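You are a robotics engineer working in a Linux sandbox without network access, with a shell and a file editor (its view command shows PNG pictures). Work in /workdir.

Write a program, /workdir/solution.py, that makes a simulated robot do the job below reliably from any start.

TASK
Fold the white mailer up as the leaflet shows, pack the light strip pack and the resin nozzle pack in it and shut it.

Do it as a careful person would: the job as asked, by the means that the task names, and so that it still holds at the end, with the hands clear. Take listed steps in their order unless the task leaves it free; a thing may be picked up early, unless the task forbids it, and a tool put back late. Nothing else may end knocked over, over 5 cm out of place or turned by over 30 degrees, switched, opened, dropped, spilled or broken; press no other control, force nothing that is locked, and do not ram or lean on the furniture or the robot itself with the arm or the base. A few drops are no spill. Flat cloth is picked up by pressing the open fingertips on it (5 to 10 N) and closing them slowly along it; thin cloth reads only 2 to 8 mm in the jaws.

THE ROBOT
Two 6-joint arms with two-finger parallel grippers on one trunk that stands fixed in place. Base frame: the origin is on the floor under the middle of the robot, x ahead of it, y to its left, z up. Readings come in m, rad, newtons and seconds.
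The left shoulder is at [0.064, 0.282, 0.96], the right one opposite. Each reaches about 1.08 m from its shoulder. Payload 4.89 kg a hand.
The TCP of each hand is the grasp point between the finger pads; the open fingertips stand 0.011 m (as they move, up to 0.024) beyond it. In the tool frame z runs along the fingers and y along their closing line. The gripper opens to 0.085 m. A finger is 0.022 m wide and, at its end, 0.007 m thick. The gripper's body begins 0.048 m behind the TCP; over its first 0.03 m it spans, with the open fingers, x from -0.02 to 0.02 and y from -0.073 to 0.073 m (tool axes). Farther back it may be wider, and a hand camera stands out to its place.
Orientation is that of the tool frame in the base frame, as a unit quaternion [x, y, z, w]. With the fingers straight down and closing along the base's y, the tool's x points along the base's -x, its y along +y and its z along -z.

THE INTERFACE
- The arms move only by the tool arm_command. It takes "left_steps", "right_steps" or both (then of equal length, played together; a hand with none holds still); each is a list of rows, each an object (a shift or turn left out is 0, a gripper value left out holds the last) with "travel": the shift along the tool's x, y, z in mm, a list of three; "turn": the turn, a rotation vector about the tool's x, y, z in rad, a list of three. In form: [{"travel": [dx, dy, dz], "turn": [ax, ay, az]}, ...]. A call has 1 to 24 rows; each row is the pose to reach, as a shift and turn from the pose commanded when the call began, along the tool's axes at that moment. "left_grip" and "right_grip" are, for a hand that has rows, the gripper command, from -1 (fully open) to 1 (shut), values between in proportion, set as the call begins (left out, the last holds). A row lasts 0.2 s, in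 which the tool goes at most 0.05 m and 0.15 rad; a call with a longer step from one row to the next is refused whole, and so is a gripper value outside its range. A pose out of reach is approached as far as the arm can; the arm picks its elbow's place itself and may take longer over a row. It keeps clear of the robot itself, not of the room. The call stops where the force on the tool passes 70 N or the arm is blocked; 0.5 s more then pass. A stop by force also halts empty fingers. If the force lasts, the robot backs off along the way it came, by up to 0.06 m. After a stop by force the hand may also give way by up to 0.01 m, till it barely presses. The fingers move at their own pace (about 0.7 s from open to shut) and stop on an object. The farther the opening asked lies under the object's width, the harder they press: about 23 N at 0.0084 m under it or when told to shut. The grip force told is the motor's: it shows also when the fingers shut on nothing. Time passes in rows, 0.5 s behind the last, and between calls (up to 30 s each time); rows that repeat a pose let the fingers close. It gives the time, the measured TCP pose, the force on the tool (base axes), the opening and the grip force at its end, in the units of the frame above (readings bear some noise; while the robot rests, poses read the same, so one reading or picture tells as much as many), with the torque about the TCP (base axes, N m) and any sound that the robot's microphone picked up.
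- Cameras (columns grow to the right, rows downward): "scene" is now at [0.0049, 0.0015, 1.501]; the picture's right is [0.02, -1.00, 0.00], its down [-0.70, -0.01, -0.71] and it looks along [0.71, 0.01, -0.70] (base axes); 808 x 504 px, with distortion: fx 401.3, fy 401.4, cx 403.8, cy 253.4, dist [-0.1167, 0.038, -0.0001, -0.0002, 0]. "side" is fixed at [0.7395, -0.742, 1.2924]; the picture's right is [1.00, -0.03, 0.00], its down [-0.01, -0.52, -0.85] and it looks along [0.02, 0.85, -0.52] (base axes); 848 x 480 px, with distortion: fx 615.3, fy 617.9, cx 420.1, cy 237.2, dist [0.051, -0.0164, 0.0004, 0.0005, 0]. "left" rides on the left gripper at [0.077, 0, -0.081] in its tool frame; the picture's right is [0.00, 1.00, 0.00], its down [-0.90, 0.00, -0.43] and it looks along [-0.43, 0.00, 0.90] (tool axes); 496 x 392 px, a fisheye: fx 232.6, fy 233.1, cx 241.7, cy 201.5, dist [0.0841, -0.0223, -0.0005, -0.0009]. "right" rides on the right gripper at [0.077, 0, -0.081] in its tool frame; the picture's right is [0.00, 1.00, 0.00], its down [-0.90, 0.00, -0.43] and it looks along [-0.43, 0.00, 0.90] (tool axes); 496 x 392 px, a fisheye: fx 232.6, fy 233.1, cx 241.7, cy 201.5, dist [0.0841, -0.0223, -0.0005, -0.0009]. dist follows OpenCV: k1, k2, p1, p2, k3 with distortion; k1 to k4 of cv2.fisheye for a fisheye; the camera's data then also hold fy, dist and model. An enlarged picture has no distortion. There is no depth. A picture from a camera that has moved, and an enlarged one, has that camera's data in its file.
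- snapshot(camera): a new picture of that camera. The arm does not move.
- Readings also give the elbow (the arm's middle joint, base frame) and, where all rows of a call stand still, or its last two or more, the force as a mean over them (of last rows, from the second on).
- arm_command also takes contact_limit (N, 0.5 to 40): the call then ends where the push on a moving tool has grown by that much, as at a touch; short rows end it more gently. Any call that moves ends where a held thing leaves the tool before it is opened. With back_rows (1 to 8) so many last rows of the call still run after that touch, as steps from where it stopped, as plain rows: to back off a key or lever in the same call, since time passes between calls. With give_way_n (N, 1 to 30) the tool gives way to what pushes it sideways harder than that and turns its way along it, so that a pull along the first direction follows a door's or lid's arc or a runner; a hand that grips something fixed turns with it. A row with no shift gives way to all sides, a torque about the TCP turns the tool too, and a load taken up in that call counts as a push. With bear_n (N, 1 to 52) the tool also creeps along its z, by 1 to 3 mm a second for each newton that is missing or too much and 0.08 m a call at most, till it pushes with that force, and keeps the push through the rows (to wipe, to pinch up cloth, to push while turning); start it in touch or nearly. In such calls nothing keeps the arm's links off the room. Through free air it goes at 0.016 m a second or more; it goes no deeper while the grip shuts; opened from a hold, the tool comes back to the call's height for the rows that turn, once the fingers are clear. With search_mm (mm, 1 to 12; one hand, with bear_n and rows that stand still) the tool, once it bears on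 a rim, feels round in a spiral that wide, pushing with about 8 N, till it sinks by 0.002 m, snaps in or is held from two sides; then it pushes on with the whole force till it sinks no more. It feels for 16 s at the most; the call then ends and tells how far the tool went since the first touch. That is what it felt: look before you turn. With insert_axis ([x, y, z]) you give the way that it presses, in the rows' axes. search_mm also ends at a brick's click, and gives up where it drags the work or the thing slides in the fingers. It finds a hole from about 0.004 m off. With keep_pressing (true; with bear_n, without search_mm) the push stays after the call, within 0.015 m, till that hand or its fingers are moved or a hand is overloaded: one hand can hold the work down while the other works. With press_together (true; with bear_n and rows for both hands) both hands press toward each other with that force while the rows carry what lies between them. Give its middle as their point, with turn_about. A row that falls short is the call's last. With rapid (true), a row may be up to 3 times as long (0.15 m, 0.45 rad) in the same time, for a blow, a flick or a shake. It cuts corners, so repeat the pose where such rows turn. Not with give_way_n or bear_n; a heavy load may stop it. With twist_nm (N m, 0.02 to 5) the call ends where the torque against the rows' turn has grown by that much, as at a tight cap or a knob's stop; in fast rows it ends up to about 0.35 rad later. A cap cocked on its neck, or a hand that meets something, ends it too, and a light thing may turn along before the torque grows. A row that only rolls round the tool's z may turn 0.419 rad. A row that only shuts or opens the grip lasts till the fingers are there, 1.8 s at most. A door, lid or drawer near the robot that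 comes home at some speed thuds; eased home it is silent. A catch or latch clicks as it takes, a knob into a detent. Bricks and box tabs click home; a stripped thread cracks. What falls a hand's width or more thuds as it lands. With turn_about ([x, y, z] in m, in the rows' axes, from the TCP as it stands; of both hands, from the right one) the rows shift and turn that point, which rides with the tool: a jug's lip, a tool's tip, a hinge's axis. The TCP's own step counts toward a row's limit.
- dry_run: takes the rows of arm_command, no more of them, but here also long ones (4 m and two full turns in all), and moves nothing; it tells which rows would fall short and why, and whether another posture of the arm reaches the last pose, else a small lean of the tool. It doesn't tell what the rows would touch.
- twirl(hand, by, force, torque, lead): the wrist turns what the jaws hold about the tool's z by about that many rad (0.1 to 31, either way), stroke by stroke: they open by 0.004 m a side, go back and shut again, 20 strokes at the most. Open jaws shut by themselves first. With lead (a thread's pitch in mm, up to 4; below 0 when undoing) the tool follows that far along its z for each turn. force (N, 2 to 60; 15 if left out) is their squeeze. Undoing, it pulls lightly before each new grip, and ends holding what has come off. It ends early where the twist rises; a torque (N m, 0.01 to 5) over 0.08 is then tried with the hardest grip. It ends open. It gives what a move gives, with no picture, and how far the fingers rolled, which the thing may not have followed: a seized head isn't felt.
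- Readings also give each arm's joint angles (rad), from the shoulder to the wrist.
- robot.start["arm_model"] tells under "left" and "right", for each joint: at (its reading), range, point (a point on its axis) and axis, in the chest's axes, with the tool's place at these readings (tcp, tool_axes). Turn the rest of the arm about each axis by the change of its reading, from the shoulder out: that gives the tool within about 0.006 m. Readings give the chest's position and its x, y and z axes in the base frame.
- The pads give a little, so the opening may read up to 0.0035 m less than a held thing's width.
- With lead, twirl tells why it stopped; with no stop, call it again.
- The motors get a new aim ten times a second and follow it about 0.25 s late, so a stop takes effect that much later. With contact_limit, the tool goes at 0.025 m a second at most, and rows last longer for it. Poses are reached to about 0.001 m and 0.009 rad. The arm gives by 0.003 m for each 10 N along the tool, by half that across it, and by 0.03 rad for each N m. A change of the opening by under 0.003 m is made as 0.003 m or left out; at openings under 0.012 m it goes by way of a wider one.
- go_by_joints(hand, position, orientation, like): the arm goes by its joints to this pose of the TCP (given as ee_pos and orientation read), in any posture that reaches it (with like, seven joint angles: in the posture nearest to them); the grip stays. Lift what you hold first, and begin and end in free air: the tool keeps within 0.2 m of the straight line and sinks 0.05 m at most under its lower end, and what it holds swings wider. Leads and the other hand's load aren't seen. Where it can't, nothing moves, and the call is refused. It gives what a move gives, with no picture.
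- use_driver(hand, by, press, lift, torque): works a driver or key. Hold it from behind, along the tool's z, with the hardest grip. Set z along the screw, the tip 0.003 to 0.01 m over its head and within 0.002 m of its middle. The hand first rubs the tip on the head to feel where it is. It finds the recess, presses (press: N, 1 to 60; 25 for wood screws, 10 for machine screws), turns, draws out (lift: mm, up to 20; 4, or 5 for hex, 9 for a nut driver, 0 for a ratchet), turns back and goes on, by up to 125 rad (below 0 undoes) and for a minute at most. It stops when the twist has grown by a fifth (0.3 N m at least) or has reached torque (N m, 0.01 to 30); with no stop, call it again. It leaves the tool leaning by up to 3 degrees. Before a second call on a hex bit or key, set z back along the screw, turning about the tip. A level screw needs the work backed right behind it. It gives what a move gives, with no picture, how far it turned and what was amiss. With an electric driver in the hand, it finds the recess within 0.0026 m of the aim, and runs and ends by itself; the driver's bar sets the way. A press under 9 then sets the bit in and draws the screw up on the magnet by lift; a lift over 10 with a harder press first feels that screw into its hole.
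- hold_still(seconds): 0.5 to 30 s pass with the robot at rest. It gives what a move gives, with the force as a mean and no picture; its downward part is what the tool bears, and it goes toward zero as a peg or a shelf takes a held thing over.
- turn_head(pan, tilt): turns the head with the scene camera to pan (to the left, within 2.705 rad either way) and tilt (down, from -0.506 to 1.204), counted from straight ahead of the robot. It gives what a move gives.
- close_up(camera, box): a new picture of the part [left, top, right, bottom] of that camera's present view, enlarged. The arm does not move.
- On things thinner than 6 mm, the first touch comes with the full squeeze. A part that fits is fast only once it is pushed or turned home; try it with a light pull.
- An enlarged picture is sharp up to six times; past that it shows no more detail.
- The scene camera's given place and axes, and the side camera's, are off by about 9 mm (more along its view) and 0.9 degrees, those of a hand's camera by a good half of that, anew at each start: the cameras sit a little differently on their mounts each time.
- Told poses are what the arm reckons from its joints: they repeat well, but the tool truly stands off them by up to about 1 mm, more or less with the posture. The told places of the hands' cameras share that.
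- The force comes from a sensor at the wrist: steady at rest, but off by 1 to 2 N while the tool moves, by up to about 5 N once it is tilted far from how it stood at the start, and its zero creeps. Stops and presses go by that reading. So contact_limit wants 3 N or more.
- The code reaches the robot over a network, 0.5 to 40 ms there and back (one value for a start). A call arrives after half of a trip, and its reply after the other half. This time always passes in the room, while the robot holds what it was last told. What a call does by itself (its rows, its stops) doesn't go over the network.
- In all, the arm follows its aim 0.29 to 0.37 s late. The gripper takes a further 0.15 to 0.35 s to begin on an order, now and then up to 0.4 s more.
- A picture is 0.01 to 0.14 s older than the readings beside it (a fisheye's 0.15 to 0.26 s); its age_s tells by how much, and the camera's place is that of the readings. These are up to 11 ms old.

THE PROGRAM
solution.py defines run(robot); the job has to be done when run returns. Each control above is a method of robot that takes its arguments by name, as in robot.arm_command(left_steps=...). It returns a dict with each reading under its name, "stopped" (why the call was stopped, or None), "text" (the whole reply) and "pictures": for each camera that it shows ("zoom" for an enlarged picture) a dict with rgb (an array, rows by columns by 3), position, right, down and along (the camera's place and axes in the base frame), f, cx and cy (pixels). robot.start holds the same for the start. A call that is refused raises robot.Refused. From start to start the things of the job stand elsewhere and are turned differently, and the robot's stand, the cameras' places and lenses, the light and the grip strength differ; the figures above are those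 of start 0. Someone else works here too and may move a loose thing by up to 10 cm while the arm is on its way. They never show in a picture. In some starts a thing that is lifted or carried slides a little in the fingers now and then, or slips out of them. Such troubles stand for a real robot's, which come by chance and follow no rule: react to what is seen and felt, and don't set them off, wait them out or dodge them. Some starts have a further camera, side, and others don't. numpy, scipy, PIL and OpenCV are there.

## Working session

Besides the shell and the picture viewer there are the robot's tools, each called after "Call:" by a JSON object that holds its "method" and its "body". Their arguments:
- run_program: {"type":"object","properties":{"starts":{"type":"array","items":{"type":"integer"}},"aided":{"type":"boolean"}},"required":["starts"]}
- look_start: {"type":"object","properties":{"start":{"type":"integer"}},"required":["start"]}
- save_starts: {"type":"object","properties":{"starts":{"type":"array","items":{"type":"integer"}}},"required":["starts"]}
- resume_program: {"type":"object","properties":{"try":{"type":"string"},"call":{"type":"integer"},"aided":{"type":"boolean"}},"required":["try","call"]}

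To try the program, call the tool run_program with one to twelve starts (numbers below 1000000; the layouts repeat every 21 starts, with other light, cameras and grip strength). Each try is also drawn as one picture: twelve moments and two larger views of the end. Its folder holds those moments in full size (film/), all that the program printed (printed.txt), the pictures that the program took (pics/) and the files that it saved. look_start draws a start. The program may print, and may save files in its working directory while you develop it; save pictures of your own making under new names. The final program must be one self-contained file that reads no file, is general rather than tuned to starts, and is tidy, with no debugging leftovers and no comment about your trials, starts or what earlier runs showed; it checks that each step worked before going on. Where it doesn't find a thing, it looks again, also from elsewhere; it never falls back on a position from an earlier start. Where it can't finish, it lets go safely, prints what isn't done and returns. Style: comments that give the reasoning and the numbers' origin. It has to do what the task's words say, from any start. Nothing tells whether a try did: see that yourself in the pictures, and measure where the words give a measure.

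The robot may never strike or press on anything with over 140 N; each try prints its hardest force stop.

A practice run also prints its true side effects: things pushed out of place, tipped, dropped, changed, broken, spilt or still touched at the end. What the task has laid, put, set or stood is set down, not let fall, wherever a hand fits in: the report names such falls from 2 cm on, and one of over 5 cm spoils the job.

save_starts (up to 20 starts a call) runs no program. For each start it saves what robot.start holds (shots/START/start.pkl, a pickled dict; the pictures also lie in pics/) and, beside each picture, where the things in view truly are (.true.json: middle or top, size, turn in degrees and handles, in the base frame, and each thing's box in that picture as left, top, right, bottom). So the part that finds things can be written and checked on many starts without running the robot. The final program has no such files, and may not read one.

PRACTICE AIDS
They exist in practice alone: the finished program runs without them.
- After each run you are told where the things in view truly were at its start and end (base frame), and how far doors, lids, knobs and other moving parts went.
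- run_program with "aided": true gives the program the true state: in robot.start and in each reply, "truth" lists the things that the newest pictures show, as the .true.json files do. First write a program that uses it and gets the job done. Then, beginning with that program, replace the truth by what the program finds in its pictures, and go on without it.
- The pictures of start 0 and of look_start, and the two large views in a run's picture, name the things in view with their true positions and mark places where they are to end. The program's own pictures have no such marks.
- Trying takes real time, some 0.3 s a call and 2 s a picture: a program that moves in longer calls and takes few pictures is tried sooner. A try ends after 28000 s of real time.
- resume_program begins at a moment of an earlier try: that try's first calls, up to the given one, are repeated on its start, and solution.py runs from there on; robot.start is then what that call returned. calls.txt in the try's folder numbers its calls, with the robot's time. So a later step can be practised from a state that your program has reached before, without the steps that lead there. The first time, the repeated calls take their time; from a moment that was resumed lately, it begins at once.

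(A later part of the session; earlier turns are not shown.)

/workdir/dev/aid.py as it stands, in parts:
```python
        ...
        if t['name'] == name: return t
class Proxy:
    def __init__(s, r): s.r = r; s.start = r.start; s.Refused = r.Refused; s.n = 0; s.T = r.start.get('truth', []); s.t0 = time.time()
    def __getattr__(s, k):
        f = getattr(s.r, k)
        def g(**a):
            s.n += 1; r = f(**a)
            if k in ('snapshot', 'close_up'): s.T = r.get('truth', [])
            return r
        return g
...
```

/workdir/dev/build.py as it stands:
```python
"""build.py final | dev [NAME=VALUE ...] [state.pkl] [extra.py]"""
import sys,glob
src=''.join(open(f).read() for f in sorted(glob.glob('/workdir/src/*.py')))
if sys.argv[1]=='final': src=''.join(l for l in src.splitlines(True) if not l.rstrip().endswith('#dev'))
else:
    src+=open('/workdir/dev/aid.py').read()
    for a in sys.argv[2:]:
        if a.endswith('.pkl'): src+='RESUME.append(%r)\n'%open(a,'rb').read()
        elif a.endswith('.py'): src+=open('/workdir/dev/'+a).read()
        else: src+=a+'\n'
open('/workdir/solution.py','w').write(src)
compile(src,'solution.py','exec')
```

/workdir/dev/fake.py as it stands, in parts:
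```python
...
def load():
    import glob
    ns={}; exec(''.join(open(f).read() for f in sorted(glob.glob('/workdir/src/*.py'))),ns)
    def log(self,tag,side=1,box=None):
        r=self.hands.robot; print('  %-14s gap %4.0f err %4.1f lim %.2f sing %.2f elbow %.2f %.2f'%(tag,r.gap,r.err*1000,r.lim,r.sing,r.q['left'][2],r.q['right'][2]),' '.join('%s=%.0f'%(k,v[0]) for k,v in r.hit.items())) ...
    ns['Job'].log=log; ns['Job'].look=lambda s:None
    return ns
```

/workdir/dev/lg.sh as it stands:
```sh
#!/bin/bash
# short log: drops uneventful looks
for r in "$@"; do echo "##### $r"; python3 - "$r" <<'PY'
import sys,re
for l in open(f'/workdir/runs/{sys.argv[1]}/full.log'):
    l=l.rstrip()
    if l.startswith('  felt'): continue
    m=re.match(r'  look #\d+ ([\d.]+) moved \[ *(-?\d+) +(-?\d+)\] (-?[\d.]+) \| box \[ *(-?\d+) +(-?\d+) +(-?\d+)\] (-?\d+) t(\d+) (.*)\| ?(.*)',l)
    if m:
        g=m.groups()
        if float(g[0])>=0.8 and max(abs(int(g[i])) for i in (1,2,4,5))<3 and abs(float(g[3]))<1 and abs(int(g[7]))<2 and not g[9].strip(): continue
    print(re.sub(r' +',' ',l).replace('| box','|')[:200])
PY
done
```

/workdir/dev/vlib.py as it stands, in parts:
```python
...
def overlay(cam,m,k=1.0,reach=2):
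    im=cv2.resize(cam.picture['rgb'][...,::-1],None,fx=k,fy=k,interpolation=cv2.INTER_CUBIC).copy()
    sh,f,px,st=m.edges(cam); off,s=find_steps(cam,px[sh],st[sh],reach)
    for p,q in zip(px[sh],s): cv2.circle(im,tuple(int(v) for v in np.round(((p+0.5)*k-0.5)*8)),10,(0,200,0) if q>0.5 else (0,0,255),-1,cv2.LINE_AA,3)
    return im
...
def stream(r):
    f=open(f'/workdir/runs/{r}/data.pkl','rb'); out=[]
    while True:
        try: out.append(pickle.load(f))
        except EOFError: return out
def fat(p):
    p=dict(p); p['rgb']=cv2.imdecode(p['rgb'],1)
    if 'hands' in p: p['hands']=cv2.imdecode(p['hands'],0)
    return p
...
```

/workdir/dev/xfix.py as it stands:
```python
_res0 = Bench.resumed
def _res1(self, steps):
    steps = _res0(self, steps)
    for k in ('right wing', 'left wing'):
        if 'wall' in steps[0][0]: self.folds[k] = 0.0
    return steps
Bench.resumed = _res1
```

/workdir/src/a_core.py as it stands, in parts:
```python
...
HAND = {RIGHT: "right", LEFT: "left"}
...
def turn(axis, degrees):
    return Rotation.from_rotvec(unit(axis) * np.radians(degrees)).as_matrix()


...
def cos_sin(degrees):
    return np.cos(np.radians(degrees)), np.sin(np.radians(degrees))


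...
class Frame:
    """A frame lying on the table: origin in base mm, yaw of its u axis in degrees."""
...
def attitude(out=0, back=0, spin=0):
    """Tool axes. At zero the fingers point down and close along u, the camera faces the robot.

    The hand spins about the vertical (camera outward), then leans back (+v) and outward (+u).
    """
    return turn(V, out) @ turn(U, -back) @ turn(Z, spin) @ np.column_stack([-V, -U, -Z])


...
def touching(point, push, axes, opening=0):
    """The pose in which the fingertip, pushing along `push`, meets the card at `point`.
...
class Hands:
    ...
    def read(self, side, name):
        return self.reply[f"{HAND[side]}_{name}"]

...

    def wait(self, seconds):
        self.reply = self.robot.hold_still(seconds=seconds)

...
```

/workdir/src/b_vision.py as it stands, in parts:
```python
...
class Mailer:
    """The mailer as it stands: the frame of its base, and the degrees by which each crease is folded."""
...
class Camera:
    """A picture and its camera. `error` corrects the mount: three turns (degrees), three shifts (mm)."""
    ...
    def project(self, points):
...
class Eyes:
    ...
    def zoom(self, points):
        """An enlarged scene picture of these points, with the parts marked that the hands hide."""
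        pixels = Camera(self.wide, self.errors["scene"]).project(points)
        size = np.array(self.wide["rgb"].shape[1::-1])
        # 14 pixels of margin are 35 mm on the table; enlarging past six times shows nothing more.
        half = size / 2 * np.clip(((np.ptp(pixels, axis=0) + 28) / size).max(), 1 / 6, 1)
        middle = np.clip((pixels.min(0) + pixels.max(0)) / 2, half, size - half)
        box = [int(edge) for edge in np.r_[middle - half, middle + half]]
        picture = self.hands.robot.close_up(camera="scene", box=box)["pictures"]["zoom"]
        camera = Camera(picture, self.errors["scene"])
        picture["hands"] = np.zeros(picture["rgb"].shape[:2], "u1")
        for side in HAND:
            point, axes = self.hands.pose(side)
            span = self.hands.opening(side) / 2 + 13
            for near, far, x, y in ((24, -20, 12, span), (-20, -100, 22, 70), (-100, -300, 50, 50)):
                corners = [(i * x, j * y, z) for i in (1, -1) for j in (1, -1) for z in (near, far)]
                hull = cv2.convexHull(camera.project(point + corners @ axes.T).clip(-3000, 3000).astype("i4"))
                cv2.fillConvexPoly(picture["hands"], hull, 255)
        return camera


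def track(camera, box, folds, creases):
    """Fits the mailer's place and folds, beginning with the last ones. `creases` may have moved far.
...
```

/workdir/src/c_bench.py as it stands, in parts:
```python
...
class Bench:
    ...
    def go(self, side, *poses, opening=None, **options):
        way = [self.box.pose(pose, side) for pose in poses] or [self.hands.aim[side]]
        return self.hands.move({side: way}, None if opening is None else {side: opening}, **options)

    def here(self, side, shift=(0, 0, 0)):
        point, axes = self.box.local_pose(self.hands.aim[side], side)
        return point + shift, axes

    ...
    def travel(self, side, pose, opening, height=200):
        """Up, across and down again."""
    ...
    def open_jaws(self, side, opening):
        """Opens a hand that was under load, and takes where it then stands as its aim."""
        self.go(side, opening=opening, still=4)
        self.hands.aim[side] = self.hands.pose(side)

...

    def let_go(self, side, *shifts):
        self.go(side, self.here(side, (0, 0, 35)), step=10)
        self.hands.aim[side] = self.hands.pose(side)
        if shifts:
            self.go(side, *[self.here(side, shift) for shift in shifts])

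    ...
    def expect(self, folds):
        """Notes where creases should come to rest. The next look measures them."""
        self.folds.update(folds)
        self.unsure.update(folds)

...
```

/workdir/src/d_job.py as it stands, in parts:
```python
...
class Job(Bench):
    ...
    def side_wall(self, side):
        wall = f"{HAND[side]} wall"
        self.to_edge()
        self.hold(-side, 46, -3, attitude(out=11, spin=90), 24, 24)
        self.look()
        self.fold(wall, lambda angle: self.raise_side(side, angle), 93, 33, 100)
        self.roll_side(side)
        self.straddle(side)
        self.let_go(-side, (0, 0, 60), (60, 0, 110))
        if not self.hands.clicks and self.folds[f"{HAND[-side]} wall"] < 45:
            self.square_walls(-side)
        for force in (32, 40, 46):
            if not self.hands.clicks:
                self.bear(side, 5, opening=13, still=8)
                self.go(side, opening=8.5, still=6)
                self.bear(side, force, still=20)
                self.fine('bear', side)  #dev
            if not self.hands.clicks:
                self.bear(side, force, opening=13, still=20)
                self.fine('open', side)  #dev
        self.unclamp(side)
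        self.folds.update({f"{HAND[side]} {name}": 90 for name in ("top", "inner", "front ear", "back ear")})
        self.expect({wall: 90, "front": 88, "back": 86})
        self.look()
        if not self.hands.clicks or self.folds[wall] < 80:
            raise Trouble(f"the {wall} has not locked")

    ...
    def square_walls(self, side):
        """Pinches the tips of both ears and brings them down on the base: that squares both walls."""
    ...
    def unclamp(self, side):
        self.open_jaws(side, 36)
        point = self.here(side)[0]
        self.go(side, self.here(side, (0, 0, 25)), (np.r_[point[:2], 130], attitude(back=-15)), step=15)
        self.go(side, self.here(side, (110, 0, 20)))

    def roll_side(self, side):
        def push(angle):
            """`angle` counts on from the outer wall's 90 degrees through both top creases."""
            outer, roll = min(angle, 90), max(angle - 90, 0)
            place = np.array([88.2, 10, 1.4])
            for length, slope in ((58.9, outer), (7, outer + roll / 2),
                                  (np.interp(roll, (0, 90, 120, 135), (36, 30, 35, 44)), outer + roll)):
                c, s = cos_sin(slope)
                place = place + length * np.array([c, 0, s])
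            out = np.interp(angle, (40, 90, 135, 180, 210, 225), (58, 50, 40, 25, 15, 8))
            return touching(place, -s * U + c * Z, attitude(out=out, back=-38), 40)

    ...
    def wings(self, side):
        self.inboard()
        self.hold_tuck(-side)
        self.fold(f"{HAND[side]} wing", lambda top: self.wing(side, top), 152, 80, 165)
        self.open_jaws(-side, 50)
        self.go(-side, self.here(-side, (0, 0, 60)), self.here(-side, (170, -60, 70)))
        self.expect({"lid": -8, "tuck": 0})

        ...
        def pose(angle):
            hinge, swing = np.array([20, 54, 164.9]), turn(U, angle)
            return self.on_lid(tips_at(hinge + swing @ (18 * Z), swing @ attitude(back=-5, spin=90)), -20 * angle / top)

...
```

```bash
cd /workdir && sed -n '/^#21[4-9]/,/^#283/p' runs/054_start17/calls.log | cut -c1-210; python3 - <<'EOF'
exec(open('/workdir/dev/vlib.py').read())
ims=[]
for kind,d in stream('054_start17'):
    if kind=='look':
        m=[t for t in d['truth'] if t['name']=='white mailer'][0]
        print(d['n'],d['box'][0].round(1),round(d['box'][1],1),m['centre'],m['yaw'])
        if d['n'] in (230,234,317,321):
            cam=Camera(fat(d['pic']),d['error']); A=dict(d['folds'])
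            sh,b,f=track(cam,Frame(*d['box']),A,d['creases']); ims.append(overlay(cam,Mailer(b,f)))
cv2.imwrite('/tmp/s1.png',np.vstack([np.hstack(ims[:2]),np.hstack(ims[2:])]))
EOF
```

```text
#214 t=432.1 [-1] n=15 {} {'bear_n': 25, 'keep_pressing': True} e=[[-0.2, 0.2, 0.0]] F=[[1.0, 0.0, 23.0], [-3.0, 3.0, 23.0]] | 
#216 t=433.6 [1] n=4 {} {} e=[[-0.8, -0.3, -10.2]] F=[[-1.0, 0.0, 1.0], [-3.0, 2.0, 24.0]] | 
#217 t=435.1 [1] n=4 {} {} e=[[1.0, 0.1, 0.1]] F=[[-0.0, -0.0, 1.0], [-4.0, 3.0, 25.0]] | 
#218 t=439.1 [1] n=17 {1: 36} {} e=[[0.1, -0.0, -0.1]] F=[[0.0, -1.0, 1.0], [-1.0, 1.0, 25.0]] | heard: click, click
#219 t=441.2 [1] n=7 {1: 0} {} e=[[0.5, 0.1, -0.5]] F=[[0.0, -1.0, 1.0], [-1.0, 1.0, 24.0]] | 
#220 t=443.6 [1] n=18 {} {'contact_limit': 12} e=[[-0.2, 0.4, 0.0]] F=[[1.0, -1.0, 1.0], [-1.0, 1.0, 24.0]] | stopped in row 9 (right hand): the force on the tool changed by as much as was asked; the commanded 
#223 t=445.7 [1] n=5 {1: 36} {} e=[[0.3, 0.2, -0.3]] F=[[0.0, -1.0, 1.0], [-1.0, 1.0, 24.0]] | 
#224 t=448.6 [1] n=7 {} {} e=[[0.3, -0.2, -0.5]] F=[[-0.0, -1.0, 0.0], [-1.0, 1.0, 24.0]] | 
#225 t=449.8 [1] n=3 {} {} e=[[-0.5, -0.3, -0.3]] F=[[0.0, -1.0, 0.0], [-0.0, 3.0, 24.0]] | 
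#227 t=452.1 [-1] n=5 {-1: 36} {} e=[[0.4, -0.3, -2.0]] F=[[0.0, -1.0, 0.0], [0.0, -0.0, 25.0]] | 
#228 t=454.4 [-1] n=8 {} {} e=[[-1.0, 0.2, -10.0]] F=[[0.0, -1.0, 0.0], [0.0, -0.0, 0.0]] | 
#229 t=455.6 [-1] n=3 {} {} e=[[-1.4, 0.1, -9.9]] F=[[0.0, -0.0, 0.0], [0.0, -0.0, 1.0]] | 
#232 t=460.0 [1, -1] n=10 {} {} e=[[-0.9, 0.2, -1.2], [-0.7, 0.6, -10.5]] F=[[-0.0, -1.0, 0.0], [1.0, 0.0, 1.0]] | 
#233 t=464.9 [1] n=17 {1: 50} {} e=[[1.0, 0.2, -0.3]] F=[[0.0, -1.0, 0.0], [1.0, 0.0, 1.0]] | 
#239 t=471.3 [1] n=4 {} {} e=[[0.5, -0.2, 0.2]] F=[[0.0, -1.0, 1.0], [1.0, 0.0, 0.0]] | 
#240 t=473.0 [1] n=7 {} {'contact_limit': 6} e=[[0.6, -0.0, 0.0]] F=[[-0.0, -1.0, 2.0], [1.0, 0.0, 1.0]] | stopped in row 6 (right hand): the force on the tool changed by as much as was asked; the commanded pos
#241 t=475.4 [1] n=9 {} {'bear_n': 14, 'keep_pressing': True} e=[[0.6, 0.4, 0.0]] F=[[-2.0, -2.0, 13.0], [1.0, 0.0, 1.0]] | 
#242 t=480.9 [1] n=24 {} {'bear_n': 14} e=[[1.8, -0.5, 0.0]] F=[[0.0, -6.0, 12.0], [1.0, 0.0, 1.0]] | 
#243 t=481.7 [1] n=1 {} {'bear_n': 14} e=[[1.8, -0.5, 0.0]] F=[[-1.0, -3.0, 14.0], [1.0, -0.0, 1.0]] | 
#244 t=482.7 [1] n=4 {} {} e=[[0.0, 0.0, 0.0]] F=[[0.0, -1.0, 0.0], [1.0, 0.0, 1.0]] | stopped in row 4 (right hand): the held thing left the tool; the commanded pose is now the measured one
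#245 t=483.8 [1] n=2 {} {} e=[[-0.4, 0.2, -0.3]] F=[[-0.0, -1.0, 0.0], [1.0, 0.0, 0.0]] | 
#246 t=484.8 [1] n=2 {} {} e=[[0.3, -0.3, 0.1]] F=[[-0.0, -0.0, 0.0], [1.0, 0.0, 1.0]] | 
#247 t=489.4 [1] n=16 {} {} e=[[0.7, 0.9, 2.2]] F=[[-0.0, -0.0, -0.0], [1.0, 0.0, 1.0]] | 
#249 t=494.0 [1] n=18 {1: 50} {} e=[[0.7, 0.7, 0.2]] F=[[0.0, -1.0, 0.0], [1.0, -0.0, 1.0]] | 
#255 t=500.1 [1] n=4 {} {} e=[[0.5, 0.6, -0.1]] F=[[0.0, -1.0, 0.0], [2.0, 0.0, 1.0]] | 
#256 t=501.7 [1] n=7 {} {'contact_limit': 6} e=[[0.7, 0.7, 0.0]] F=[[-0.0, -0.0, 2.0], [1.0, -0.0, 0.0]] | stopped in row 5 (right hand): the force on the tool changed by as much as was asked; the commanded pos
#257 t=504.1 [1] n=9 {} {'bear_n': 14, 'keep_pressing': True} e=[[0.6, 1.1, 0.0]] F=[[-2.0, -2.0, 13.0], [1.0, -0.0, 0.0]] | 
#258 t=509.0 [1] n=21 {} {'bear_n': 14} e=[[2.8, -0.4, 0.0]] F=[[3.0, -6.0, 13.0], [1.0, -0.0, 1.0]] | 
#259 t=510.0 [1] n=4 {} {} e=[[0.0, 0.0, 0.0]] F=[[0.0, -1.0, 0.0], [1.0, 0.0, 1.0]] | stopped in row 4 (right hand): the held thing left the tool; the commanded pose is now the measured one
#260 t=511.0 [1] n=2 {} {} e=[[0.1, 0.3, -0.1]] F=[[0.0, -1.0, 0.0], [1.0, -0.0, 0.0]] | 
#261 t=512.1 [1] n=2 {} {} e=[[-0.3, -0.1, 0.3]] F=[[0.0, -1.0, 0.0], [1.0, 0.0, 0.0]] | 
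#262 t=515.9 [1] n=16 {} {} e=[[-2.2, -0.9, -1.2]] F=[[-1.0, -1.0, 0.0], [1.0, 0.0, 0.0]] | 
#268 t=524.6 [1] n=18 {1: 50} {} e=[[-0.0, -0.2, -0.1]] F=[[0.0, -2.0, 0.0], [1.0, -0.0, 1.0]] | 
#274 t=530.7 [1] n=4 {} {} e=[[-0.1, 0.0, -0.4]] F=[[0.0, -1.0, 1.0], [1.0, 0.0, 1.0]] | 
#275 t=532.4 [1] n=7 {} {'contact_limit': 6} e=[[-0.1, 0.1, 0.0]] F=[[-0.0, -1.0, 2.0], [1.0, 0.0, 0.0]] | stopped in row 6 (right hand): the force on the tool changed by as much as was asked; the commanded pos
#276 t=534.8 [1] n=9 {} {'bear_n': 14, 'keep_pressing': True} e=[[0.0, 0.3, 0.0]] F=[[-3.0, -3.0, 13.0], [1.0, 0.0, 1.0]] | 
#277 t=537.0 [1] n=8 {} {'bear_n': 14} e=[[2.6, -0.6, 0.0]] F=[[5.0, -3.0, 14.0], [1.0, 0.0, 1.0]] | 
#278 t=538.6 [1] n=4 {} {} e=[[-0.4, -0.9, -6.5]] F=[[0.0, -1.0, 1.0], [1.0, -0.0, 0.0]] | 
#279 t=539.6 [1] n=2 {} {} e=[[0.5, 0.9, -0.1]] F=[[-0.0, -1.0, 0.0], [1.0, 0.0, 1.0]] | 
#280 t=543.4 [1] n=16 {} {} e=[[0.8, 0.1, 0.7]] F=[[-0.0, -1.0, 0.0], [1.0, 0.0, 0.0]] | 
#282 t=547.4 [-1] n=16 {-1: 24} {} e=[[0.4, -0.1, -9.9]] F=[[-0.0, -1.0, 0.0], [1.0, -0.0, 1.0]] | 
#284 t=549.0 [-1] n=4 {} {} e=[[2.1, 0.6, -6.7]] F=[[-0.0, -0.0, -0.0], [1.0, -2.0, 9.0]] | 
#285 t=550.1 [-1] n=7 {} {'contact_limit': 6} e=[[2.9, 0.5, 0.0]] F=[[-1.0, -0.0, 1.0], [2.0, -0.0, 4.0]] | stopped in row 3 (left hand): the force on the tool changed by as much as was asked; the commanded pos
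#286 t=552.5 [-1] n=9 {} {'bear_n': 24, 'keep_pressing': True} e=[[2.7, 0.4, 0.0]] F=[[-1.0, -1.0, 0.0], [-0.0, -0.0, 21.0]] | 
#288 t=556.9 [1] n=18 {1: 0} {} e=[[-0.9, 1.0, 0.6]] F=[[0.0, -1.0, 2.0], [1.0, -1.0, 25.0]] | 
#289 t=558.1 [1] n=3 {} {} e=[[-0.5, 0.8, 0.8]] F=[[0.0, -0.0, 2.0], [1.0, -1.0, 25.0]] | 
#290 t=561.4 [1] n=13 {} {} e=[[-0.3, 0.4, 0.9]] F=[[0.0, -2.0, 1.0], [1.0, 2.0, 25.0]] | 
#291 t=566.8 [1] n=24 {} {} e=[[-1.0, 0.7, 0.1]] F=[[1.0, -2.0, 2.0], [2.0, 1.0, 25.0]] | 
#292 t=567.8 [1] n=2 {} {} e=[[-1.0, 0.7, 0.1]] F=[[1.0, -1.0, 2.0], [2.0, 1.0, 25.0]] | 
#294 t=570.7 [1] n=11 {} {} e=[[-0.5, 0.6, 0.2]] F=[[0.0, -0.0, 2.0], [2.0, 2.0, 26.0]] | 
#295 t=571.9 [1] n=2 {} {} e=[[-0.7, 0.8, 0.8]] F=[[1.0, -1.0, 2.0], [2.0, 1.0, 26.0]] | 
#297 t=573.9 [1] n=4 {} {} e=[[-0.8, 0.3, 0.7]] F=[[0.0, -1.0, 1.0], [2.0, 2.0, 24.0]] | 
#298 t=576.1 [1] n=8 {1: 40} {} e=[[-0.1, 0.7, 0.5]] F=[[0.0, 0.0, 4.0], [2.0, 1.0, 25.0]] | 
#299 t=577.9 [1] n=2 {} {} e=[[-0.2, 0.1, 0.6]] F=[[1.0, 1.0, 4.0], [4.0, -1.0, 24.0]] | 
#300 t=583.4 [1] n=24 {} {} e=[[-0.6, -0.9, 0.8]] F=[[1.0, -3.0, 3.0], [3.0, -1.0, 24.0]] | 
#301 t=586.4 [1] n=12 {} {} e=[[-0.7, 0.2, 0.9]] F=[[0.0, -1.0, 4.0], [4.0, -1.0, 24.0]] | 
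#303 t=588.5 [1] n=7 {} {} e=[[-0.6, -0.5, 1.5]] F=[[0.0, -3.0, 5.0], [4.0, -1.0, 24.0]] | 
#304 t=590.9 [1] n=6 {1: 22} {} e=[[-1.1, 0.8, 0.7]] F=[[-1.0, 2.0, 1.0], [3.0, -1.0, 25.0]] | 
#305 t=592.8 [1] n=7 {1: 12} {} e=[[0.0, 0.0, 0.0]] F=[[-0.0, 0.0, 1.0], [3.0, -1.0, 25.0]] | stopped in row 7 (right hand): the held thing left the tool; the commanded pose is now the measured one
#306 t=594.2 [1] n=1 {1: 12} {} e=[[-0.2, 0.0, -0.3]] F=[[0.0, -1.0, 0.0], [3.0, -1.0, 25.0]] | 
#307 t=596.5 [1] n=8 {} {'contact_limit': 6} e=[[-0.4, 0.0, 0.0]] F=[[1.0, -1.0, 2.0], [3.0, -1.0, 24.0]] | heard: click, click stopped in row 8 (right hand): the force on the tool changed by as much as was ask
#309 t=598.5 [1] n=7 {1: 8.7} {} e=[[0.1, -0.4, 0.1]] F=[[1.0, -1.0, 3.0], [3.0, -1.0, 25.0]] | 
#310 t=602.1 [1] n=15 {} {'bear_n': 25, 'keep_pressing': True} e=[[-0.4, 0.1, 0.0]] F=[[1.0, -3.0, 23.0], [4.0, -1.0, 24.0]] | 
#312 t=603.6 [-1] n=4 {} {} e=[[0.7, 0.2, -9.9]] F=[[0.0, -2.0, 25.0], [1.0, 0.0, 1.0]] | 
#313 t=605.9 [-1] n=4 {} {} e=[[-0.4, 0.0, 0.5]] F=[[-2.0, -2.0, 26.0], [1.0, -0.0, 1.0]] | 
#314 t=607.9 [1] n=5 {1: 36} {} e=[[-0.3, 0.7, 0.1]] F=[[-1.0, -1.0, 26.0], [1.0, -0.0, 1.0]] | 
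#315 t=610.1 [1] n=8 {} {} e=[[-1.9, -0.5, -11.4]] F=[[-0.0, -2.0, 0.0], [1.0, 0.0, 1.0]] | 
#316 t=612.2 [1] n=3 {} {} e=[[-1.4, 1.1, -11.1]] F=[[-0.0, -1.0, 0.0], [1.0, -0.0, 1.0]] | 
#319 t=617.7 [1, -1] n=13 {} {} e=[[-3.1, 1.8, -9.6], [0.8, 0.6, 0.1]] F=[[-0.0, -1.0, 0.0], [1.0, -0.0, 1.0]] | 
#320 t=622.1 [1] n=18 {1: 50} {} e=[[-1.3, 0.9, -12.5]] F=[[-0.0, -1.0, 1.0], [1.0, 0.0, 1.0]] | 
183 [614.2  50.5 730.2] 269.2 [0.614, 0.051, 0.732] -91.0
185 [614.3  50.2 730.2] 269.2 [0.614, 0.051, 0.732] -91.0
189 [614.3  50.2 730.2] 269.2 [0.614, 0.051, 0.731] -91.0
199 [614.4  50.3 730.2] 269.2 [0.619, 0.051, 0.731] -94.0
230 [619.   50.3 730.2] 266.4 [0.619, 0.05, 0.732] -94.0
231 [618.7  49.7 730.2] 266.1 [0.619, 0.05, 0.732] -94.0
234 [618.7  49.5 730.2] 266.1 [0.619, 0.05, 0.732] -94.0
236 [618.7  49.5 730.2] 266.1 [0.619, 0.05, 0.732] -94.0
238 [618.7  49.5 730.2] 266.1 [0.619, 0.05, 0.732] -94.0
248 [613.  102.9 730.2] 270.0 [0.621, 0.092, 0.731] -92.0
250 [620.6  91.5 730.2] 268.4 [0.621, 0.092, 0.731] -92.0
252 [620.6  91.5 730.2] 268.4 [0.621, 0.092, 0.731] -92.0
254 [620.6  91.5 730.2] 268.4 [0.621, 0.092, 0.731] -92.0
263 [613.  102.9 730.2] 270.0 [0.619, 0.101, 0.731] -90.0
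265 [613.  102.9 730.2] 270.0 [0.619, 0.101, 0.731] -90.0
267 [613.  102.9 730.2] 270.0 [0.619, 0.101, 0.731] -90.0
269 [618.5 100.5 730.2] 270.2 [0.619, 0.101, 0.731] -90.0
271 [618.5 100.5 730.2] 270.2 [0.619, 0.101, 0.731] -90.0
273 [618.5 100.5 730.2] 270.2 [0.619, 0.101, 0.731] -90.0
281 [613.  102.9 730.2] 270.2 [0.612, 0.104, 0.731] -90.0
283 [612.1 102.6 730.2] 270.3 [0.617, 0.105, 0.731] -93.0
287 [616.2 104.3 730.2] 267.7 [0.621, 0.107, 0.731] -95.0
296 [620.5 106.4 730.2] 265.3 [0.625, 0.108, 0.731] -92.0
317 [625.  107.2 730.2] 268.4 [0.624, 0.109, 0.731] -91.0
318 [623.4 108.2 730.2] 269.0 [0.624, 0.109, 0.731] -91.0
321 [623.5 108.2 730.2] 269.0 [0.624, 0.109, 0.731] -91.0
323 [623.5 108.2 730.2] 269.0 [0.624, 0.109, 0.731] -91.0
325 [623.5 108.2 730.2] 269.0 [0.624, 0.109, 0.731] -91.0
```

View /tmp/s1.png

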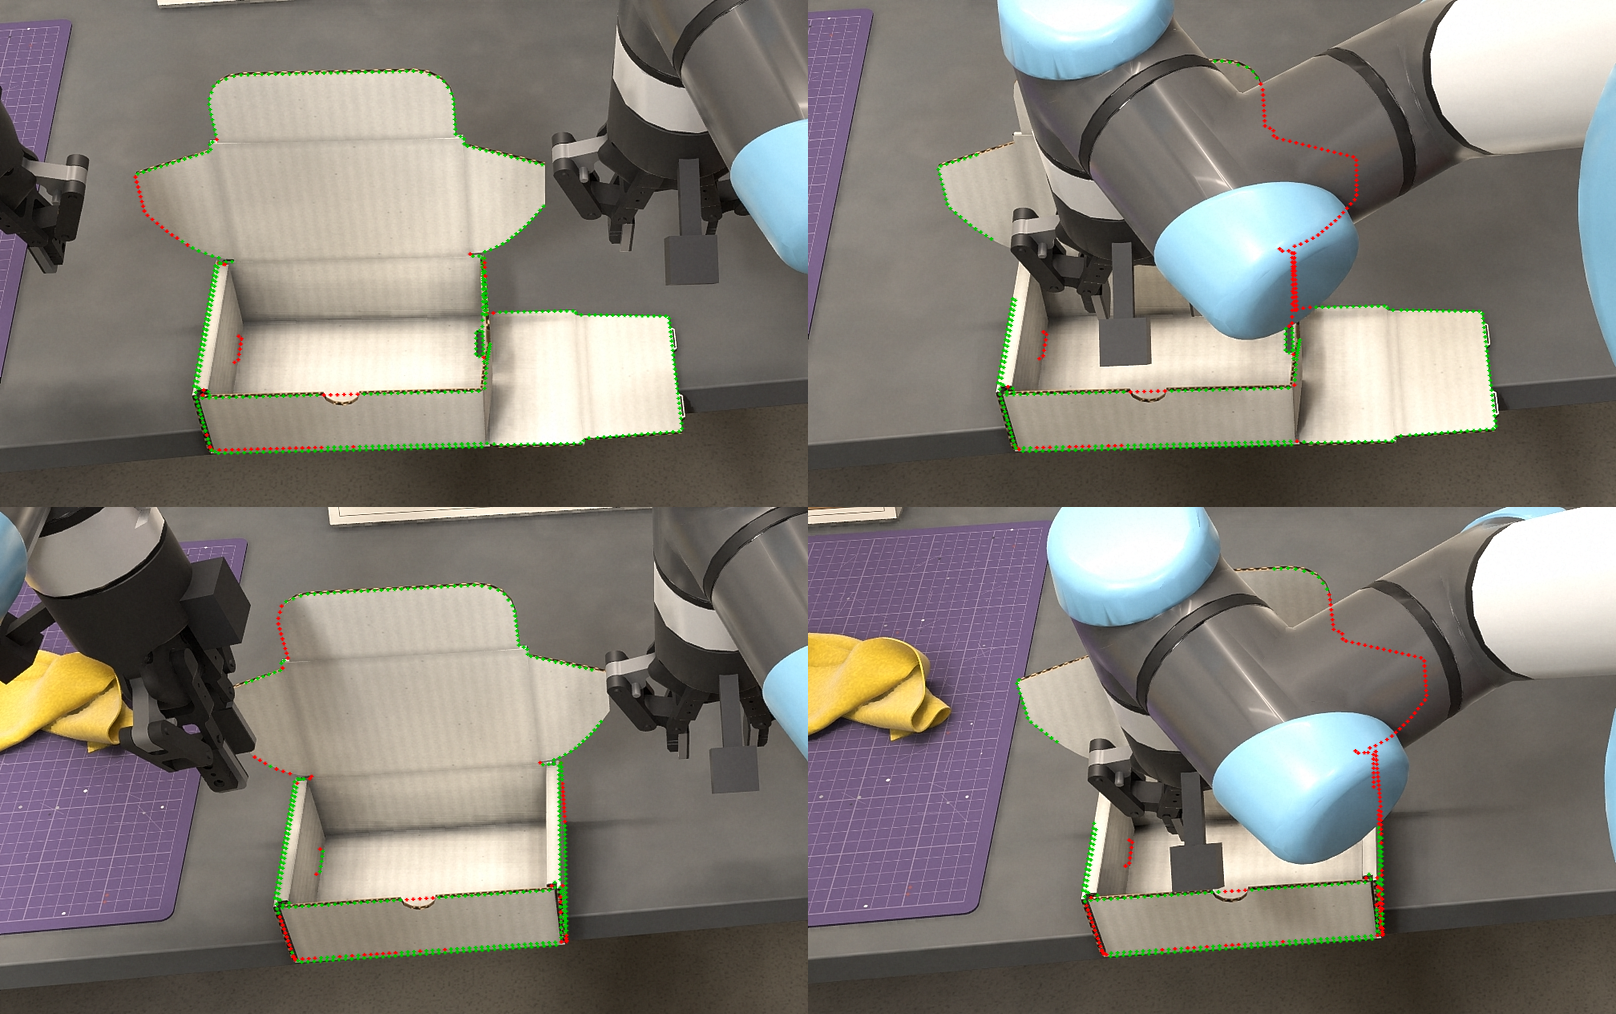

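```bash
cd /workdir && python3 - <<'EOF'
import pickle,numpy as np
AM=pickle.load(open('/workdir/shots/0/start.pkl','rb'))
print(AM.keys()); m=AM['arm_model']; print(m.keys())
for k,v in m['right'].items(): print(k,np.round(v,3).tolist() if not isinstance(v,str) else v)
print(AM['right_joint angles'],AM['right_elbow'])
EOF
```

```text
dict_keys(['stopped', 'text', 'time_s', 'left_ee_pos', 'left_orientation', 'left_ft_force', 'left_ft_torque', 'left_grip_width', 'left_grip_force', 'left_joint angles', 'left_elbow', 'right_ee_pos', 'right_orientation', 'right_ft_force', 'right_ft_torque', 'right_grip_width', 'right_grip_force', 'right_joint angles', 'right_elbow', 'chest position', 'chest axes', 'head pan, tilt', 'pictures', 'arm_model'])
dict_keys(['left', 'right'])
at [-0.121, 0.293, 0.0, 1.657, 1.949, 1.571, -0.121]
range [[-2.967, 2.967], [-1.658, 1.955], [0.0, 0.0], [0.035, 2.862], [-1.152, 4.765], [-2.967, 2.967], [-3.054, 3.054]]
point [[0.06, -0.42, 0.0], [0.077, -0.283, 0.0], [0.077, -0.283, 0.0], [0.183, -0.428, 0.407], [0.544, -0.472, 0.262], [0.56, -0.346, 0.262], [0.659, -0.358, 0.162]]
axis [[0.0, 0.0, 1.0], [0.121, 0.993, 0.0], [0.0, 0.0, 0.0], [0.121, 0.993, 0.0], [-0.121, -0.993, 0.0], [-0.993, 0.121, 0.001], [-0.001, -0.001, -1.0]]Traceback (most recent call last):
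  File "<stdin>", line 4, in <module>
    return _wrapfunc(a, 'round', decimals=decimals, out=out)
    return _wrapit(obj, method, *args, **kwds)
    result = getattr(arr, method)(*args, **kwds)
numpy._core._exceptions._UFuncOutputCastingError: Cannot cast ufunc 'multiply' output from dtype('float64') to dtype('bool') with casting rule 'same_kind'
```

```bash
cd /workdir && python3 - <<'EOF'
p='/workdir/src/a_core.py'; s=open(p).read()
s=s.replace('''    def wait(self, seconds):''','''    def arm(self, side):
        """Points along the arm from the elbow to the flange, by the robot's model of its joints."""
        model = self.robot.start["arm_model"][HAND[side]]
        origin, axes, joints = np.array(self.reply["chest position"]), np.eye(3), []
        for angle, at, point, axis in zip(self.read(side, "joint angles"), model["at"], model["point"], model["axis"]):
            joints.append(1000 * (origin + axes @ point))
            swing = turn(axis, np.degrees(angle - at))
            origin, axes = origin + axes @ (point - swing @ point), axes @ swing
        # The last two axes cross 100 mm behind the flange.
        joints.insert(6, joints[6] - 100 * self.pose(side)[1][:, 2])
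        return np.vstack([np.linspace(a, b, 12) for a, b in zip(joints[3:], joints[4:])])

    def wait(self, seconds):''')
open(p,'w').write(s)

p='/workdir/src/b_vision.py'; s=open(p).read()
s=s.replace('''            for near, far, x, y in ((24, -20, 12, span), (-20, -100, 22, 70), (-100, -300, 50, 50)):
                corners = [(i * x, j * y, z) for i in (1, -1) for j in (1, -1) for z in (near, far)]
                hull = cv2.convexHull(camera.project(point + corners @ axes.T).clip(-3000, 3000).astype("i4"))
                cv2.fillConvexPoly(picture["hands"], hull, 255)
''','''            # Fingers, linkage, body and hand camera are taken as blocks, the arm as a chain of balls.
            for x, y, z in (((-12, 12), span, (24, -20)), ((-22, 22), 70, (-20, -100)),
                            ((-55, 42), 42, (-90, -190)), ((60, 100), 16, (-80, -118))):
                corners = [(a, b, c) for a in x for b in (-y, y) for c in z]
                hull = cv2.convexHull(camera.project(point + corners @ axes.T).clip(-3000, 3000).astype("i4"))
                cv2.fillConvexPoly(picture["hands"], hull, 255)
            for centre in self.hands.arm(side):
                depth = (centre - camera.position) @ camera.axes[:, 2]
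                if depth > 150:
                    cv2.circle(picture["hands"], camera.project(centre).astype(int).tolist(),
                               int(60 / depth * picture["f"]), 255, -1)
''')
open(p,'w').write(s)

p='/workdir/src/c_bench.py'; s=open(p).read()
s=s.replace('''    def let_go(self, side, *shifts):
        self.go(side, self.here(side, (0, 0, 35)), step=10)
''','''    def let_go(self, side, *shifts):
        """Lifts a hand that has pressed. Its aim lay below where it stood, so it is read anew in free air."""
        self.go(side, self.here(side, (0, 0, 35)), step=10, still=1)
''')
open(p,'w').write(s)

p='/workdir/src/d_job.py'; s=open(p).read()
s=s.replace('''        self.open_jaws(side, 36)
        point = self.here(side)[0]
        self.go(side, self.here(side, (0, 0, 25)), (np.r_[point[:2], 130], attitude(back=-15)), step=15)
        self.go(side, self.here(side, (110, 0, 20)))
''','''        self.open_jaws(side, 36)
        self.let_go(side)
        point = np.r_[self.here(side)[0][:2], 130]
        self.go(side, (point, attitude(back=-15)), (point + [110, 0, 20], attitude(back=-15)), step=25)

    def lid_back(self, side):
        def push(angle):
            c, s = cos_sin(angle)
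            return touching(np.array([50, 54 + 85 * c, 60.6 + 85 * s]), s * V - c * Z, attitude(out=25, back=-25))

        self.travel(side, push(108), 0, height=170)
        self.go(side, *map(push, np.linspace(108, 65, 6)), step=10, still=10)
        self.log('lid back', side)  #dev
        self.go(side, push(85), push(108), (push(108)[0] + [120, -30, 20], push(108)[1]))
        self.expect({"lid": -10})
''')
s=s.replace('''        self.let_go(-side, (0, 0, 60), (60, 0, 110))
        if not self.hands.clicks and self.folds[f"{HAND[-side]} wall"] < 45:
            self.square_walls(-side)
''','''        self.let_go(-side, (0, 0, 60), (130, -20, 110))
        if not self.hands.clicks and self.folds[f"{HAND[-side]} wall"] < 45:
            self.square_walls(-side)
        if self.hands.clicks and self.folds["lid"] > -5:
            self.lid_back(-side)
''')
s=s.replace('''        self.open_jaws(-side, 50)
        self.go(-side, self.here(-side, (0, 0, 60)), self.here(-side, (170, -60, 70)))
''','''        self.open_jaws(-side, 50)
        self.let_go(-side, (0, 0, 25), (170, -60, 35))
''')
open(p,'w').write(s)

p='/workdir/dev/aid.py'; s=open(p).read()
import pickle
AM=pickle.load(open('/workdir/shots/0/start.pkl','rb'))['arm_model']
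s=s.replace("s.start = r.start;","s.start = {'arm_model': ARM_MODEL, **r.start};")
s=s.replace("class Proxy:","ARM_MODEL = %r\nclass Proxy:"%AM)
open(p,'w').write(s)
EOF
grep -n ARM_MODEL dev/aid.py | cut -c1-200; python3 dev/build.py dev runs/048_start17/state_182.pkl runs/048_start12/state_217.pkl xfix.py MAX_TROUBLES=0
```

```text
17:ARM_MODEL = {'left': {'at': [-0.03421, 0.32201, 0.0, 1.42384, 1.74411, 1.56765, -0.03264], 'range': [[-2.96706, 2.96706], [-1.65806, 1.95477], [0.0, 0.0], [0.03491, 2.86234], [-1.15192, 4.76475], [
19:    def __init__(s, r): s.r = r; s.start = {'arm_model': ARM_MODEL, **r.start}; s.Refused = r.Refused; s.n = 0; s.T = r.start.get('truth', []); s.t0 = time.time()
```

Call:
{"method": "resume_program", "body": {"try": "048_start17", "call": 182, "aided": true}}

```text
start 17: the program ran to its end; ended at 964 s after 325 calls; force stops 0; side effects: mailer left side is still touched; mailer left roll is still touched; picture: runs/055_start17/film.png
truly, at the start (base frame, m): white mailer middle [0.707, 0.073, 0.732], turned -97.0 degrees; light strip pack middle [0.676, -0.297, 0.738], turned 178.0 degrees; white mailer inside top [0.711, 0.072, 0.733], turned -97.0 degrees; resin nozzle pack middle [0.865, -0.172, 0.738], turned 127.0 degrees; white mailer left front ear middle [0.638, 0.19, 0.732], turned to -0.0 degrees (shut 90.0, open 0.0); white mailer front wall middle [0.624, 0.082, 0.732], turned to -0.0 degrees (shut 90.0, open 0.0); white mailer left outer wall middle [0.72, 0.19, 0.732], turned to 0.9 degrees (shut 90.0, open 0.0); white mailer right front ear middle [0.613, -0.026, 0.732], turned to 0.0 degrees (shut 90.0, open 0.0); white mailer left wall top middle [0.724, 0.223, 0.732], turned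 to 0.1 degrees (shut 90.0, open 0.0); white mailer left inner wall middle [0.728, 0.255, 0.733], turned to 0.1 degrees (shut 90.0, open 0.0); white mailer right inner wall middle [0.686, -0.109, 0.732], turned to 0.0 degrees (shut 90.0, open 0.0); white mailer right outer wall middle [0.693, -0.044, 0.732], turned to 0.0 degrees (shut 90.0, open 0.0); white mailer left back ear middle [0.801, 0.171, 0.731], turned to 0.0 degrees (shut 90.0, open 0.0); white mailer back wall middle [0.79, 0.063, 0.731], turned to 0.0 degrees (shut 90.0, open 0.0); white mailer right wall top middle [0.69, -0.077, 0.732], turned to -0.0 degrees (shut 90.0, open 0.0)
truly, at the end (base frame, m): white mailer middle [0.692, 0.054, 0.731], turned -91.0 degrees; light strip pack middle [0.69, 0.009, 0.741], turned 179.0 degrees; white mailer inside top [0.696, 0.054, 0.733], turned -91.0 degrees; resin nozzle pack middle [0.691, 0.071, 0.741], turned -178.0 degrees; white mailer left wall top middle [0.693, 0.139, 0.791], turned to 86.7 degrees (shut 90.0, open 0.0); white mailer left outer wall middle [0.693, 0.142, 0.761], turned to 89.5 degrees (shut 90.0, open 0.0); white mailer left inner wall middle [0.693, 0.135, 0.762], turned to 92.6 degrees (shut 90.0, open 0.0); white mailer left front ear middle [0.663, 0.139, 0.76], turned to 89.5 degrees (shut 90.0, open 0.0); white mailer left back ear middle [0.723, 0.138, 0.759], turned to 89.5 degrees (shut 90.0, open 0.0); white mailer left lid wing middle [0.726, 0.13, 0.844], turned to 90.2 degrees (shut 90.0, open 0.0); white mailer front wall middle [0.638, 0.055, 0.761], turned to 89.5 degrees (shut 90.0, open 0.0); white mailer lid middle [0.746, 0.053, 0.843], turned to -1.5 degrees (shut 90.0, open 0.0); white mailer back wall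 middle [0.746, 0.053, 0.761], turned to 90.5 degrees (shut 90.0, open 0.0); white mailer tuck flap middle [0.747, 0.053, 0.921], turned to 1.4 degrees (shut 90.0, open 0.0); white mailer right lid wing middle [0.724, -0.023, 0.844], turned to 92.2 degrees (shut 90.0, open 0.0); white mailer right wall top middle [0.691, -0.031, 0.791], turned to 90.4 degrees (shut 90.0, open 0.0)
truly, parts that move: white mailer left front ear turns from 90 (shut) to 0 (open) degrees: -0 at the start, -0 to 101.7 on the way, 89.5 at the end; white mailer front wall turns from 90 (shut) to 0 (open) degrees: -0 at the start, -0 to 89.5 on the way, 89.5 at the end; white mailer left outer wall turns from 90 (shut) to 0 (open) degrees: 0.9 at the start, 0 to 92 on the way, 89.5 at the end; white mailer right front ear turns from 90 (shut) to 0 (open) degrees: 0 at the start, 0 to 90 on the way, 89.5 at the end; white mailer left wall top turns from 90 (shut) to 0 (open) degrees: 0.1 at the start, -0.2 to 88.3 on the way, 86.7 at the end; white mailer left inner wall turns from 90 (shut) to 0 (open) degrees: 0.1 at the start, 0.1 to 117.5 on the way, 92.6 at the end; white mailer right inner wall turns from 90 (shut) to 0 (open) degrees: 0 at the start, 0 to 104.9 on the way, 88.9 at the end; white mailer right outer wall turns from 90 (shut) to 0 (open) degrees: 0 at the start, 0 to 90.4 on the way, 89.5 at the end
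share light strip pack 0.0
share resin nozzle pack 0.0
share light strip pack 0.098
share resin nozzle pack 0.0
share light strip pack 0.098
share resin nozzle pack 0.102
While trying to shut the lid: the holding hand found nothing to press on.
```

```bash
cd /workdir; dev/lg.sh 055_start17
```

```text
##### 055_start17
== fold and lock the left wall #182 t=375 real 0
 look #185 0.93 moved [0 0] -0.0 | [-1 0 2] -0 t0 front=81 back=79 | Rbe:93/86
 side up: #196 t=399 [ 96 -16 87] F [1 1 1] w0 box [-1 5 1] -3 t0 Lin=3 Ltop=5 Lfe=90 Lout=90 Lbe=90
 look #199 0.96 moved [0 5] -2.6 | [-1 0 1] -1 t0 Lin=1 Ltop=1 Lfe=86 | Rbe:93/86 Lout:47/nan
 rolled: #205 [71.6 19.4 37.8] F [0 0 4] w40.1 g0.6 out 90.3 top 70.2 in 62.9 tab [38.3 22. ] fe 94 be 95 front 80.8 back 79.4
 touch: #212 [84.5 17.5 14.7] F [-1 1 2] w12.0 g1.1 out 90.1 top 61.8 in 115.3 tab [79. 4.5] fe 90 be 90 front 81.2 back 81.0
 bear: #215 [85.3 17.5 12.7] F [ 1 -2 23] w9.1 g3.9 out 90.0 top 68.3 in 111.7 tab [81.7 3.7] fe 90 be 90 front 81.8 back 81.8
 #218 ['heard: click, click']
 ears down: #221 t=446 [85 8 20] F [0 0 1] w3 box [ 0 -1 2] -1 t0 Lin=94 Rfe=90 Ltop=86 Lfe=90 Rbe=90 back=88
 ears down: #222 [84.9 17.5 11. ] F [ 1 -3 25] w9.7 g4.9 out 89.8 top 85.9 in 94.5 tab [81.6 1.6] fe 90 be 90 front nan back 88.5
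 ears off: #226 [84.7 17.7 10.7] F [ 1 -2 25] w9.7 g4.7 out 89.8 top 87.0 in 93.5 tab [81.7 1.5] fe 90 be 90 front 88.2 back 88.5
 lid back: #230 t=459 [ 47 78 135] F [-1 -1 3] w0 box [0 0 1] -1 t0 Lin=93 Ltop=88 lid=-14 back=84 front=88 Rbe=86
 look #235 0.87 moved [1 0] -0.2 | [0 0 1] -0 t0 Rfe=85 | front:88/nan back:93/nan lid:-8/nan Rbe:92/86 Lout:89/90
== fold and lock the right wall #235 t=469 real 149
 look #239 0.89 moved [0 0] -0.0 | [-1 0 1] -0 t0 lid=-1 back=88 | Rbe:92/86
 look #249 0.92 moved [12 7] -0.7 | [-1 0 1] -0 t0 |
 look #260 0.91 moved [4 5] -0.3 | [-1 0 1] -1 t0 |
 look #272 0.82 moved [-1 3] -0.7 | [-1 -1 3] -0 t1 | Rbe:91/86
 look #276 0.80 moved [0 2] -1.1 | [-1 0 1] 0 t0 lid=-4 |
 side up: #282 t=564 [ 94 -17 88] F [1 1 2] w0 box [-1 4 1] 2 t0 Rin=3 Rtop=4 Rfe=90 Rout=90
 look #285 0.87 moved [-1 5] 2.7 | [0 0 1] -1 t0 Rfe=85 | Rbe:92/86 Rout:47/nan
 rolled: #291 [69.8 16.9 37.1] F [3 1 5] w40.9 g1.5 out 90.4 top 99.2 in 29.4 tab [34.9 21.9] fe 90 be 90 front 87.9 back 86.7
 touch: #296 [82.6 16.8 22.5] F [1 2 1] w13.7 g7.4 out 89.6 top 70.2 in 104.9 tab [76.6 3.8] fe 90 be 90 front 87.9 back 86.7
 #298 ['heard: click, click']
 bear: #300 [84.6 17.5 10.8] F [ 3 -3 20] w9.1 g4.1 out 89.6 top 88.1 in 92.3 tab [81.6 1.4] fe 90 be 90 front 87.9 back 86.9
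 lid back: #306 t=609 [ 46 77 136] F [ 0 -1 3] w0 box [-1 1 1] 0 t0 Rin=89 Rbe=89 Rtop=91 Rfe=90 lid=-16 back=86
== pack the light strip pack #311 t=618 real 376
 look #315 0.79 moved [0 0] -0.0 | [-1 1 1] -0 t0 lid=-4 back=89 |
 look #317 0.79 moved [0 0] -0.0 | [-1 1 1] -0 t0 |
 look #319 0.79 moved [0 0] -0.0 | [-1 1 1] -0 t0 |
 look #329 0.85 moved [-13 9] 3.7 | [0 1 1] -1 t0 |
 look #331 0.75 moved [0 0] 0.0 | [-1 1 1] -1 t0 |
 look #333 0.76 moved [0 0] -0.0 | [-1 1 1] -1 t0 |
 look #335 0.76 moved [0 0] -0.0 | [-1 1 1] -1 t0 |
 look #344 0.85 moved [-1 5] 0.3 | [0 0 1] -0 t0 |
 look #346 0.73 moved [0 0] -0.0 | [0 0 1] -0 t0 |
 look #348 0.74 moved [0 0] 0.0 | [0 0 1] -0 t0 |
 look #350 0.74 moved [0 0] 0.0 | [0 0 1] -0 t0 |
 light strip pack #364 true [379. 64. 8.] -2 t0 ['0.5 [378.3 63.7] -1']
 light strip pack #368 true [379. 64. 8.] -2 t0 ['0.5 [378.9 63.8] -1']
 grip 47.7 4.7: #372 t=718 [379 67 9] F [1 0 1] w48 box [0 1 1] -0 t0
 light strip pack #376 true [174. -12. 34.] -0 t0 ['0.4 [175.2 -11. ] 0']
 light strip pack #384 true [18. 1. 11.] -0 t0 ['3.4 [18.4 9.4] 0']
== pack the resin nozzle pack #387 t=739 real 568
 resin nozzle pack #400 true [280. 173. 8.] -0 t0 ['1.0 [279.7 173.3] -0']
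 resin nozzle pack #403 true [280. 173. 8.] -0 t0 ['0.6 [281.2 173.8] 0']
 grip 48.1 4.1: #407 t=762 [281 177 9] F [1 0 1] w48 box [1 1 1] -0 t0
 resin nozzle pack #411 true [175. -12. 33.] -0 t0 ['1.0 [174.3 -11.1] 2']
 resin nozzle pack #419 true [-20. 1. 11.] 1 t0 ['3.0 [-18.3 7.2] 1']
== fold the lid's right wing #422 t=784 real 626
 look #429 0.80 moved [0 6] 0.5 | [0 0 1] -1 t0 tuck=3 lid=2 | lid:1/2 tuck:5/3
 wing over: #435 t=811 [ 41 26 115] F [1 0 4] w0 box [0 0 2] -1 t0 Rwing=154 back=91
 look #439 0.77 moved [-1 0] -0.2 | [0 1 1] -1 t0 Rwing=92 | Rwing:92/92
 look #441 0.78 moved [-1 0] -0.2 | [1 0 1] -1 t0 | Rwing:92/92
 look #443 0.78 moved [-1 0] -0.2 | [1 0 1] -1 t0 | Rwing:92/92
== fold the lid's left wing #446 t=840 real 739
 look #447 0.82 moved [-1 0] 0.0 | [1 0 1] -1 t0 lid=-1 tuck=1 | lid:-0/-1 tuck:1/1
 look #450 0.75 moved [1 0] -0.0 | [1 0 1] -1 t0 |
 look #452 0.76 moved [2 0] 0.0 | [0 0 1] -1 t0 |
 look #454 0.76 moved [2 0] 0.0 | [0 0 1] -1 t0 |
 look #462 0.79 moved [1 0] -0.0 | [0 0 1] -1 t0 | Ltop:92/87
 look #464 0.79 moved [1 0] -0.0 | [0 0 1] -1 t0 | Ltop:92/87
 look #472 0.81 moved [0 4] 0.5 | [0 0 1] -0 t0 tuck=5 | lid:-0/-0 tuck:6/5 Ltop:92/87
 wing over: #477 t=899 [ 40 27 113] F [1 0 1] w0 box [0 0 2] -0 t0 Lwing=152
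 look #481 0.82 moved [0 0] 0.1 | [0 1 1] -0 t0 Lwing=90 | Lwing:90/90 Ltop:92/87
== shut the lid #484 t=921 real 882
 look #485 0.83 moved [0 0] -0.0 | [0 0 1] -0 t0 tuck=2 | lid:-0/-1 tuck:1/2 Ltop:92/87
 look #488 0.72 moved [0 0] -0.0 | [0 0 1] -0 t0 | back:40/90 Ltop:93/87
 look #490 0.72 moved [0 0] -0.0 | [0 0 1] -0 t0 | back:40/90 Ltop:93/87
 look #492 0.72 moved [0 0] -0.0 | [0 0 1] -0 t0 | back:40/90 Ltop:93/87
 look #500 0.76 moved [-5 2] -0.4 | [1 0 1] -1 t0 | Ltop:93/87
 look #502 0.76 moved [-6 2] -0.4 | [1 0 1] -1 t0 | Ltop:93/87
 look #504 0.76 moved [-6 2] -0.4 | [2 0 1] -1 t0 | Ltop:93/87
TROUBLE the holding hand found nothing to press on ['close:1378', 'press:696']
 trouble: #507 t=964 [ 546 -149 240] F [ 1 -1 0] w50 box [2 0 1] -1 t0
END #507 real 944
```

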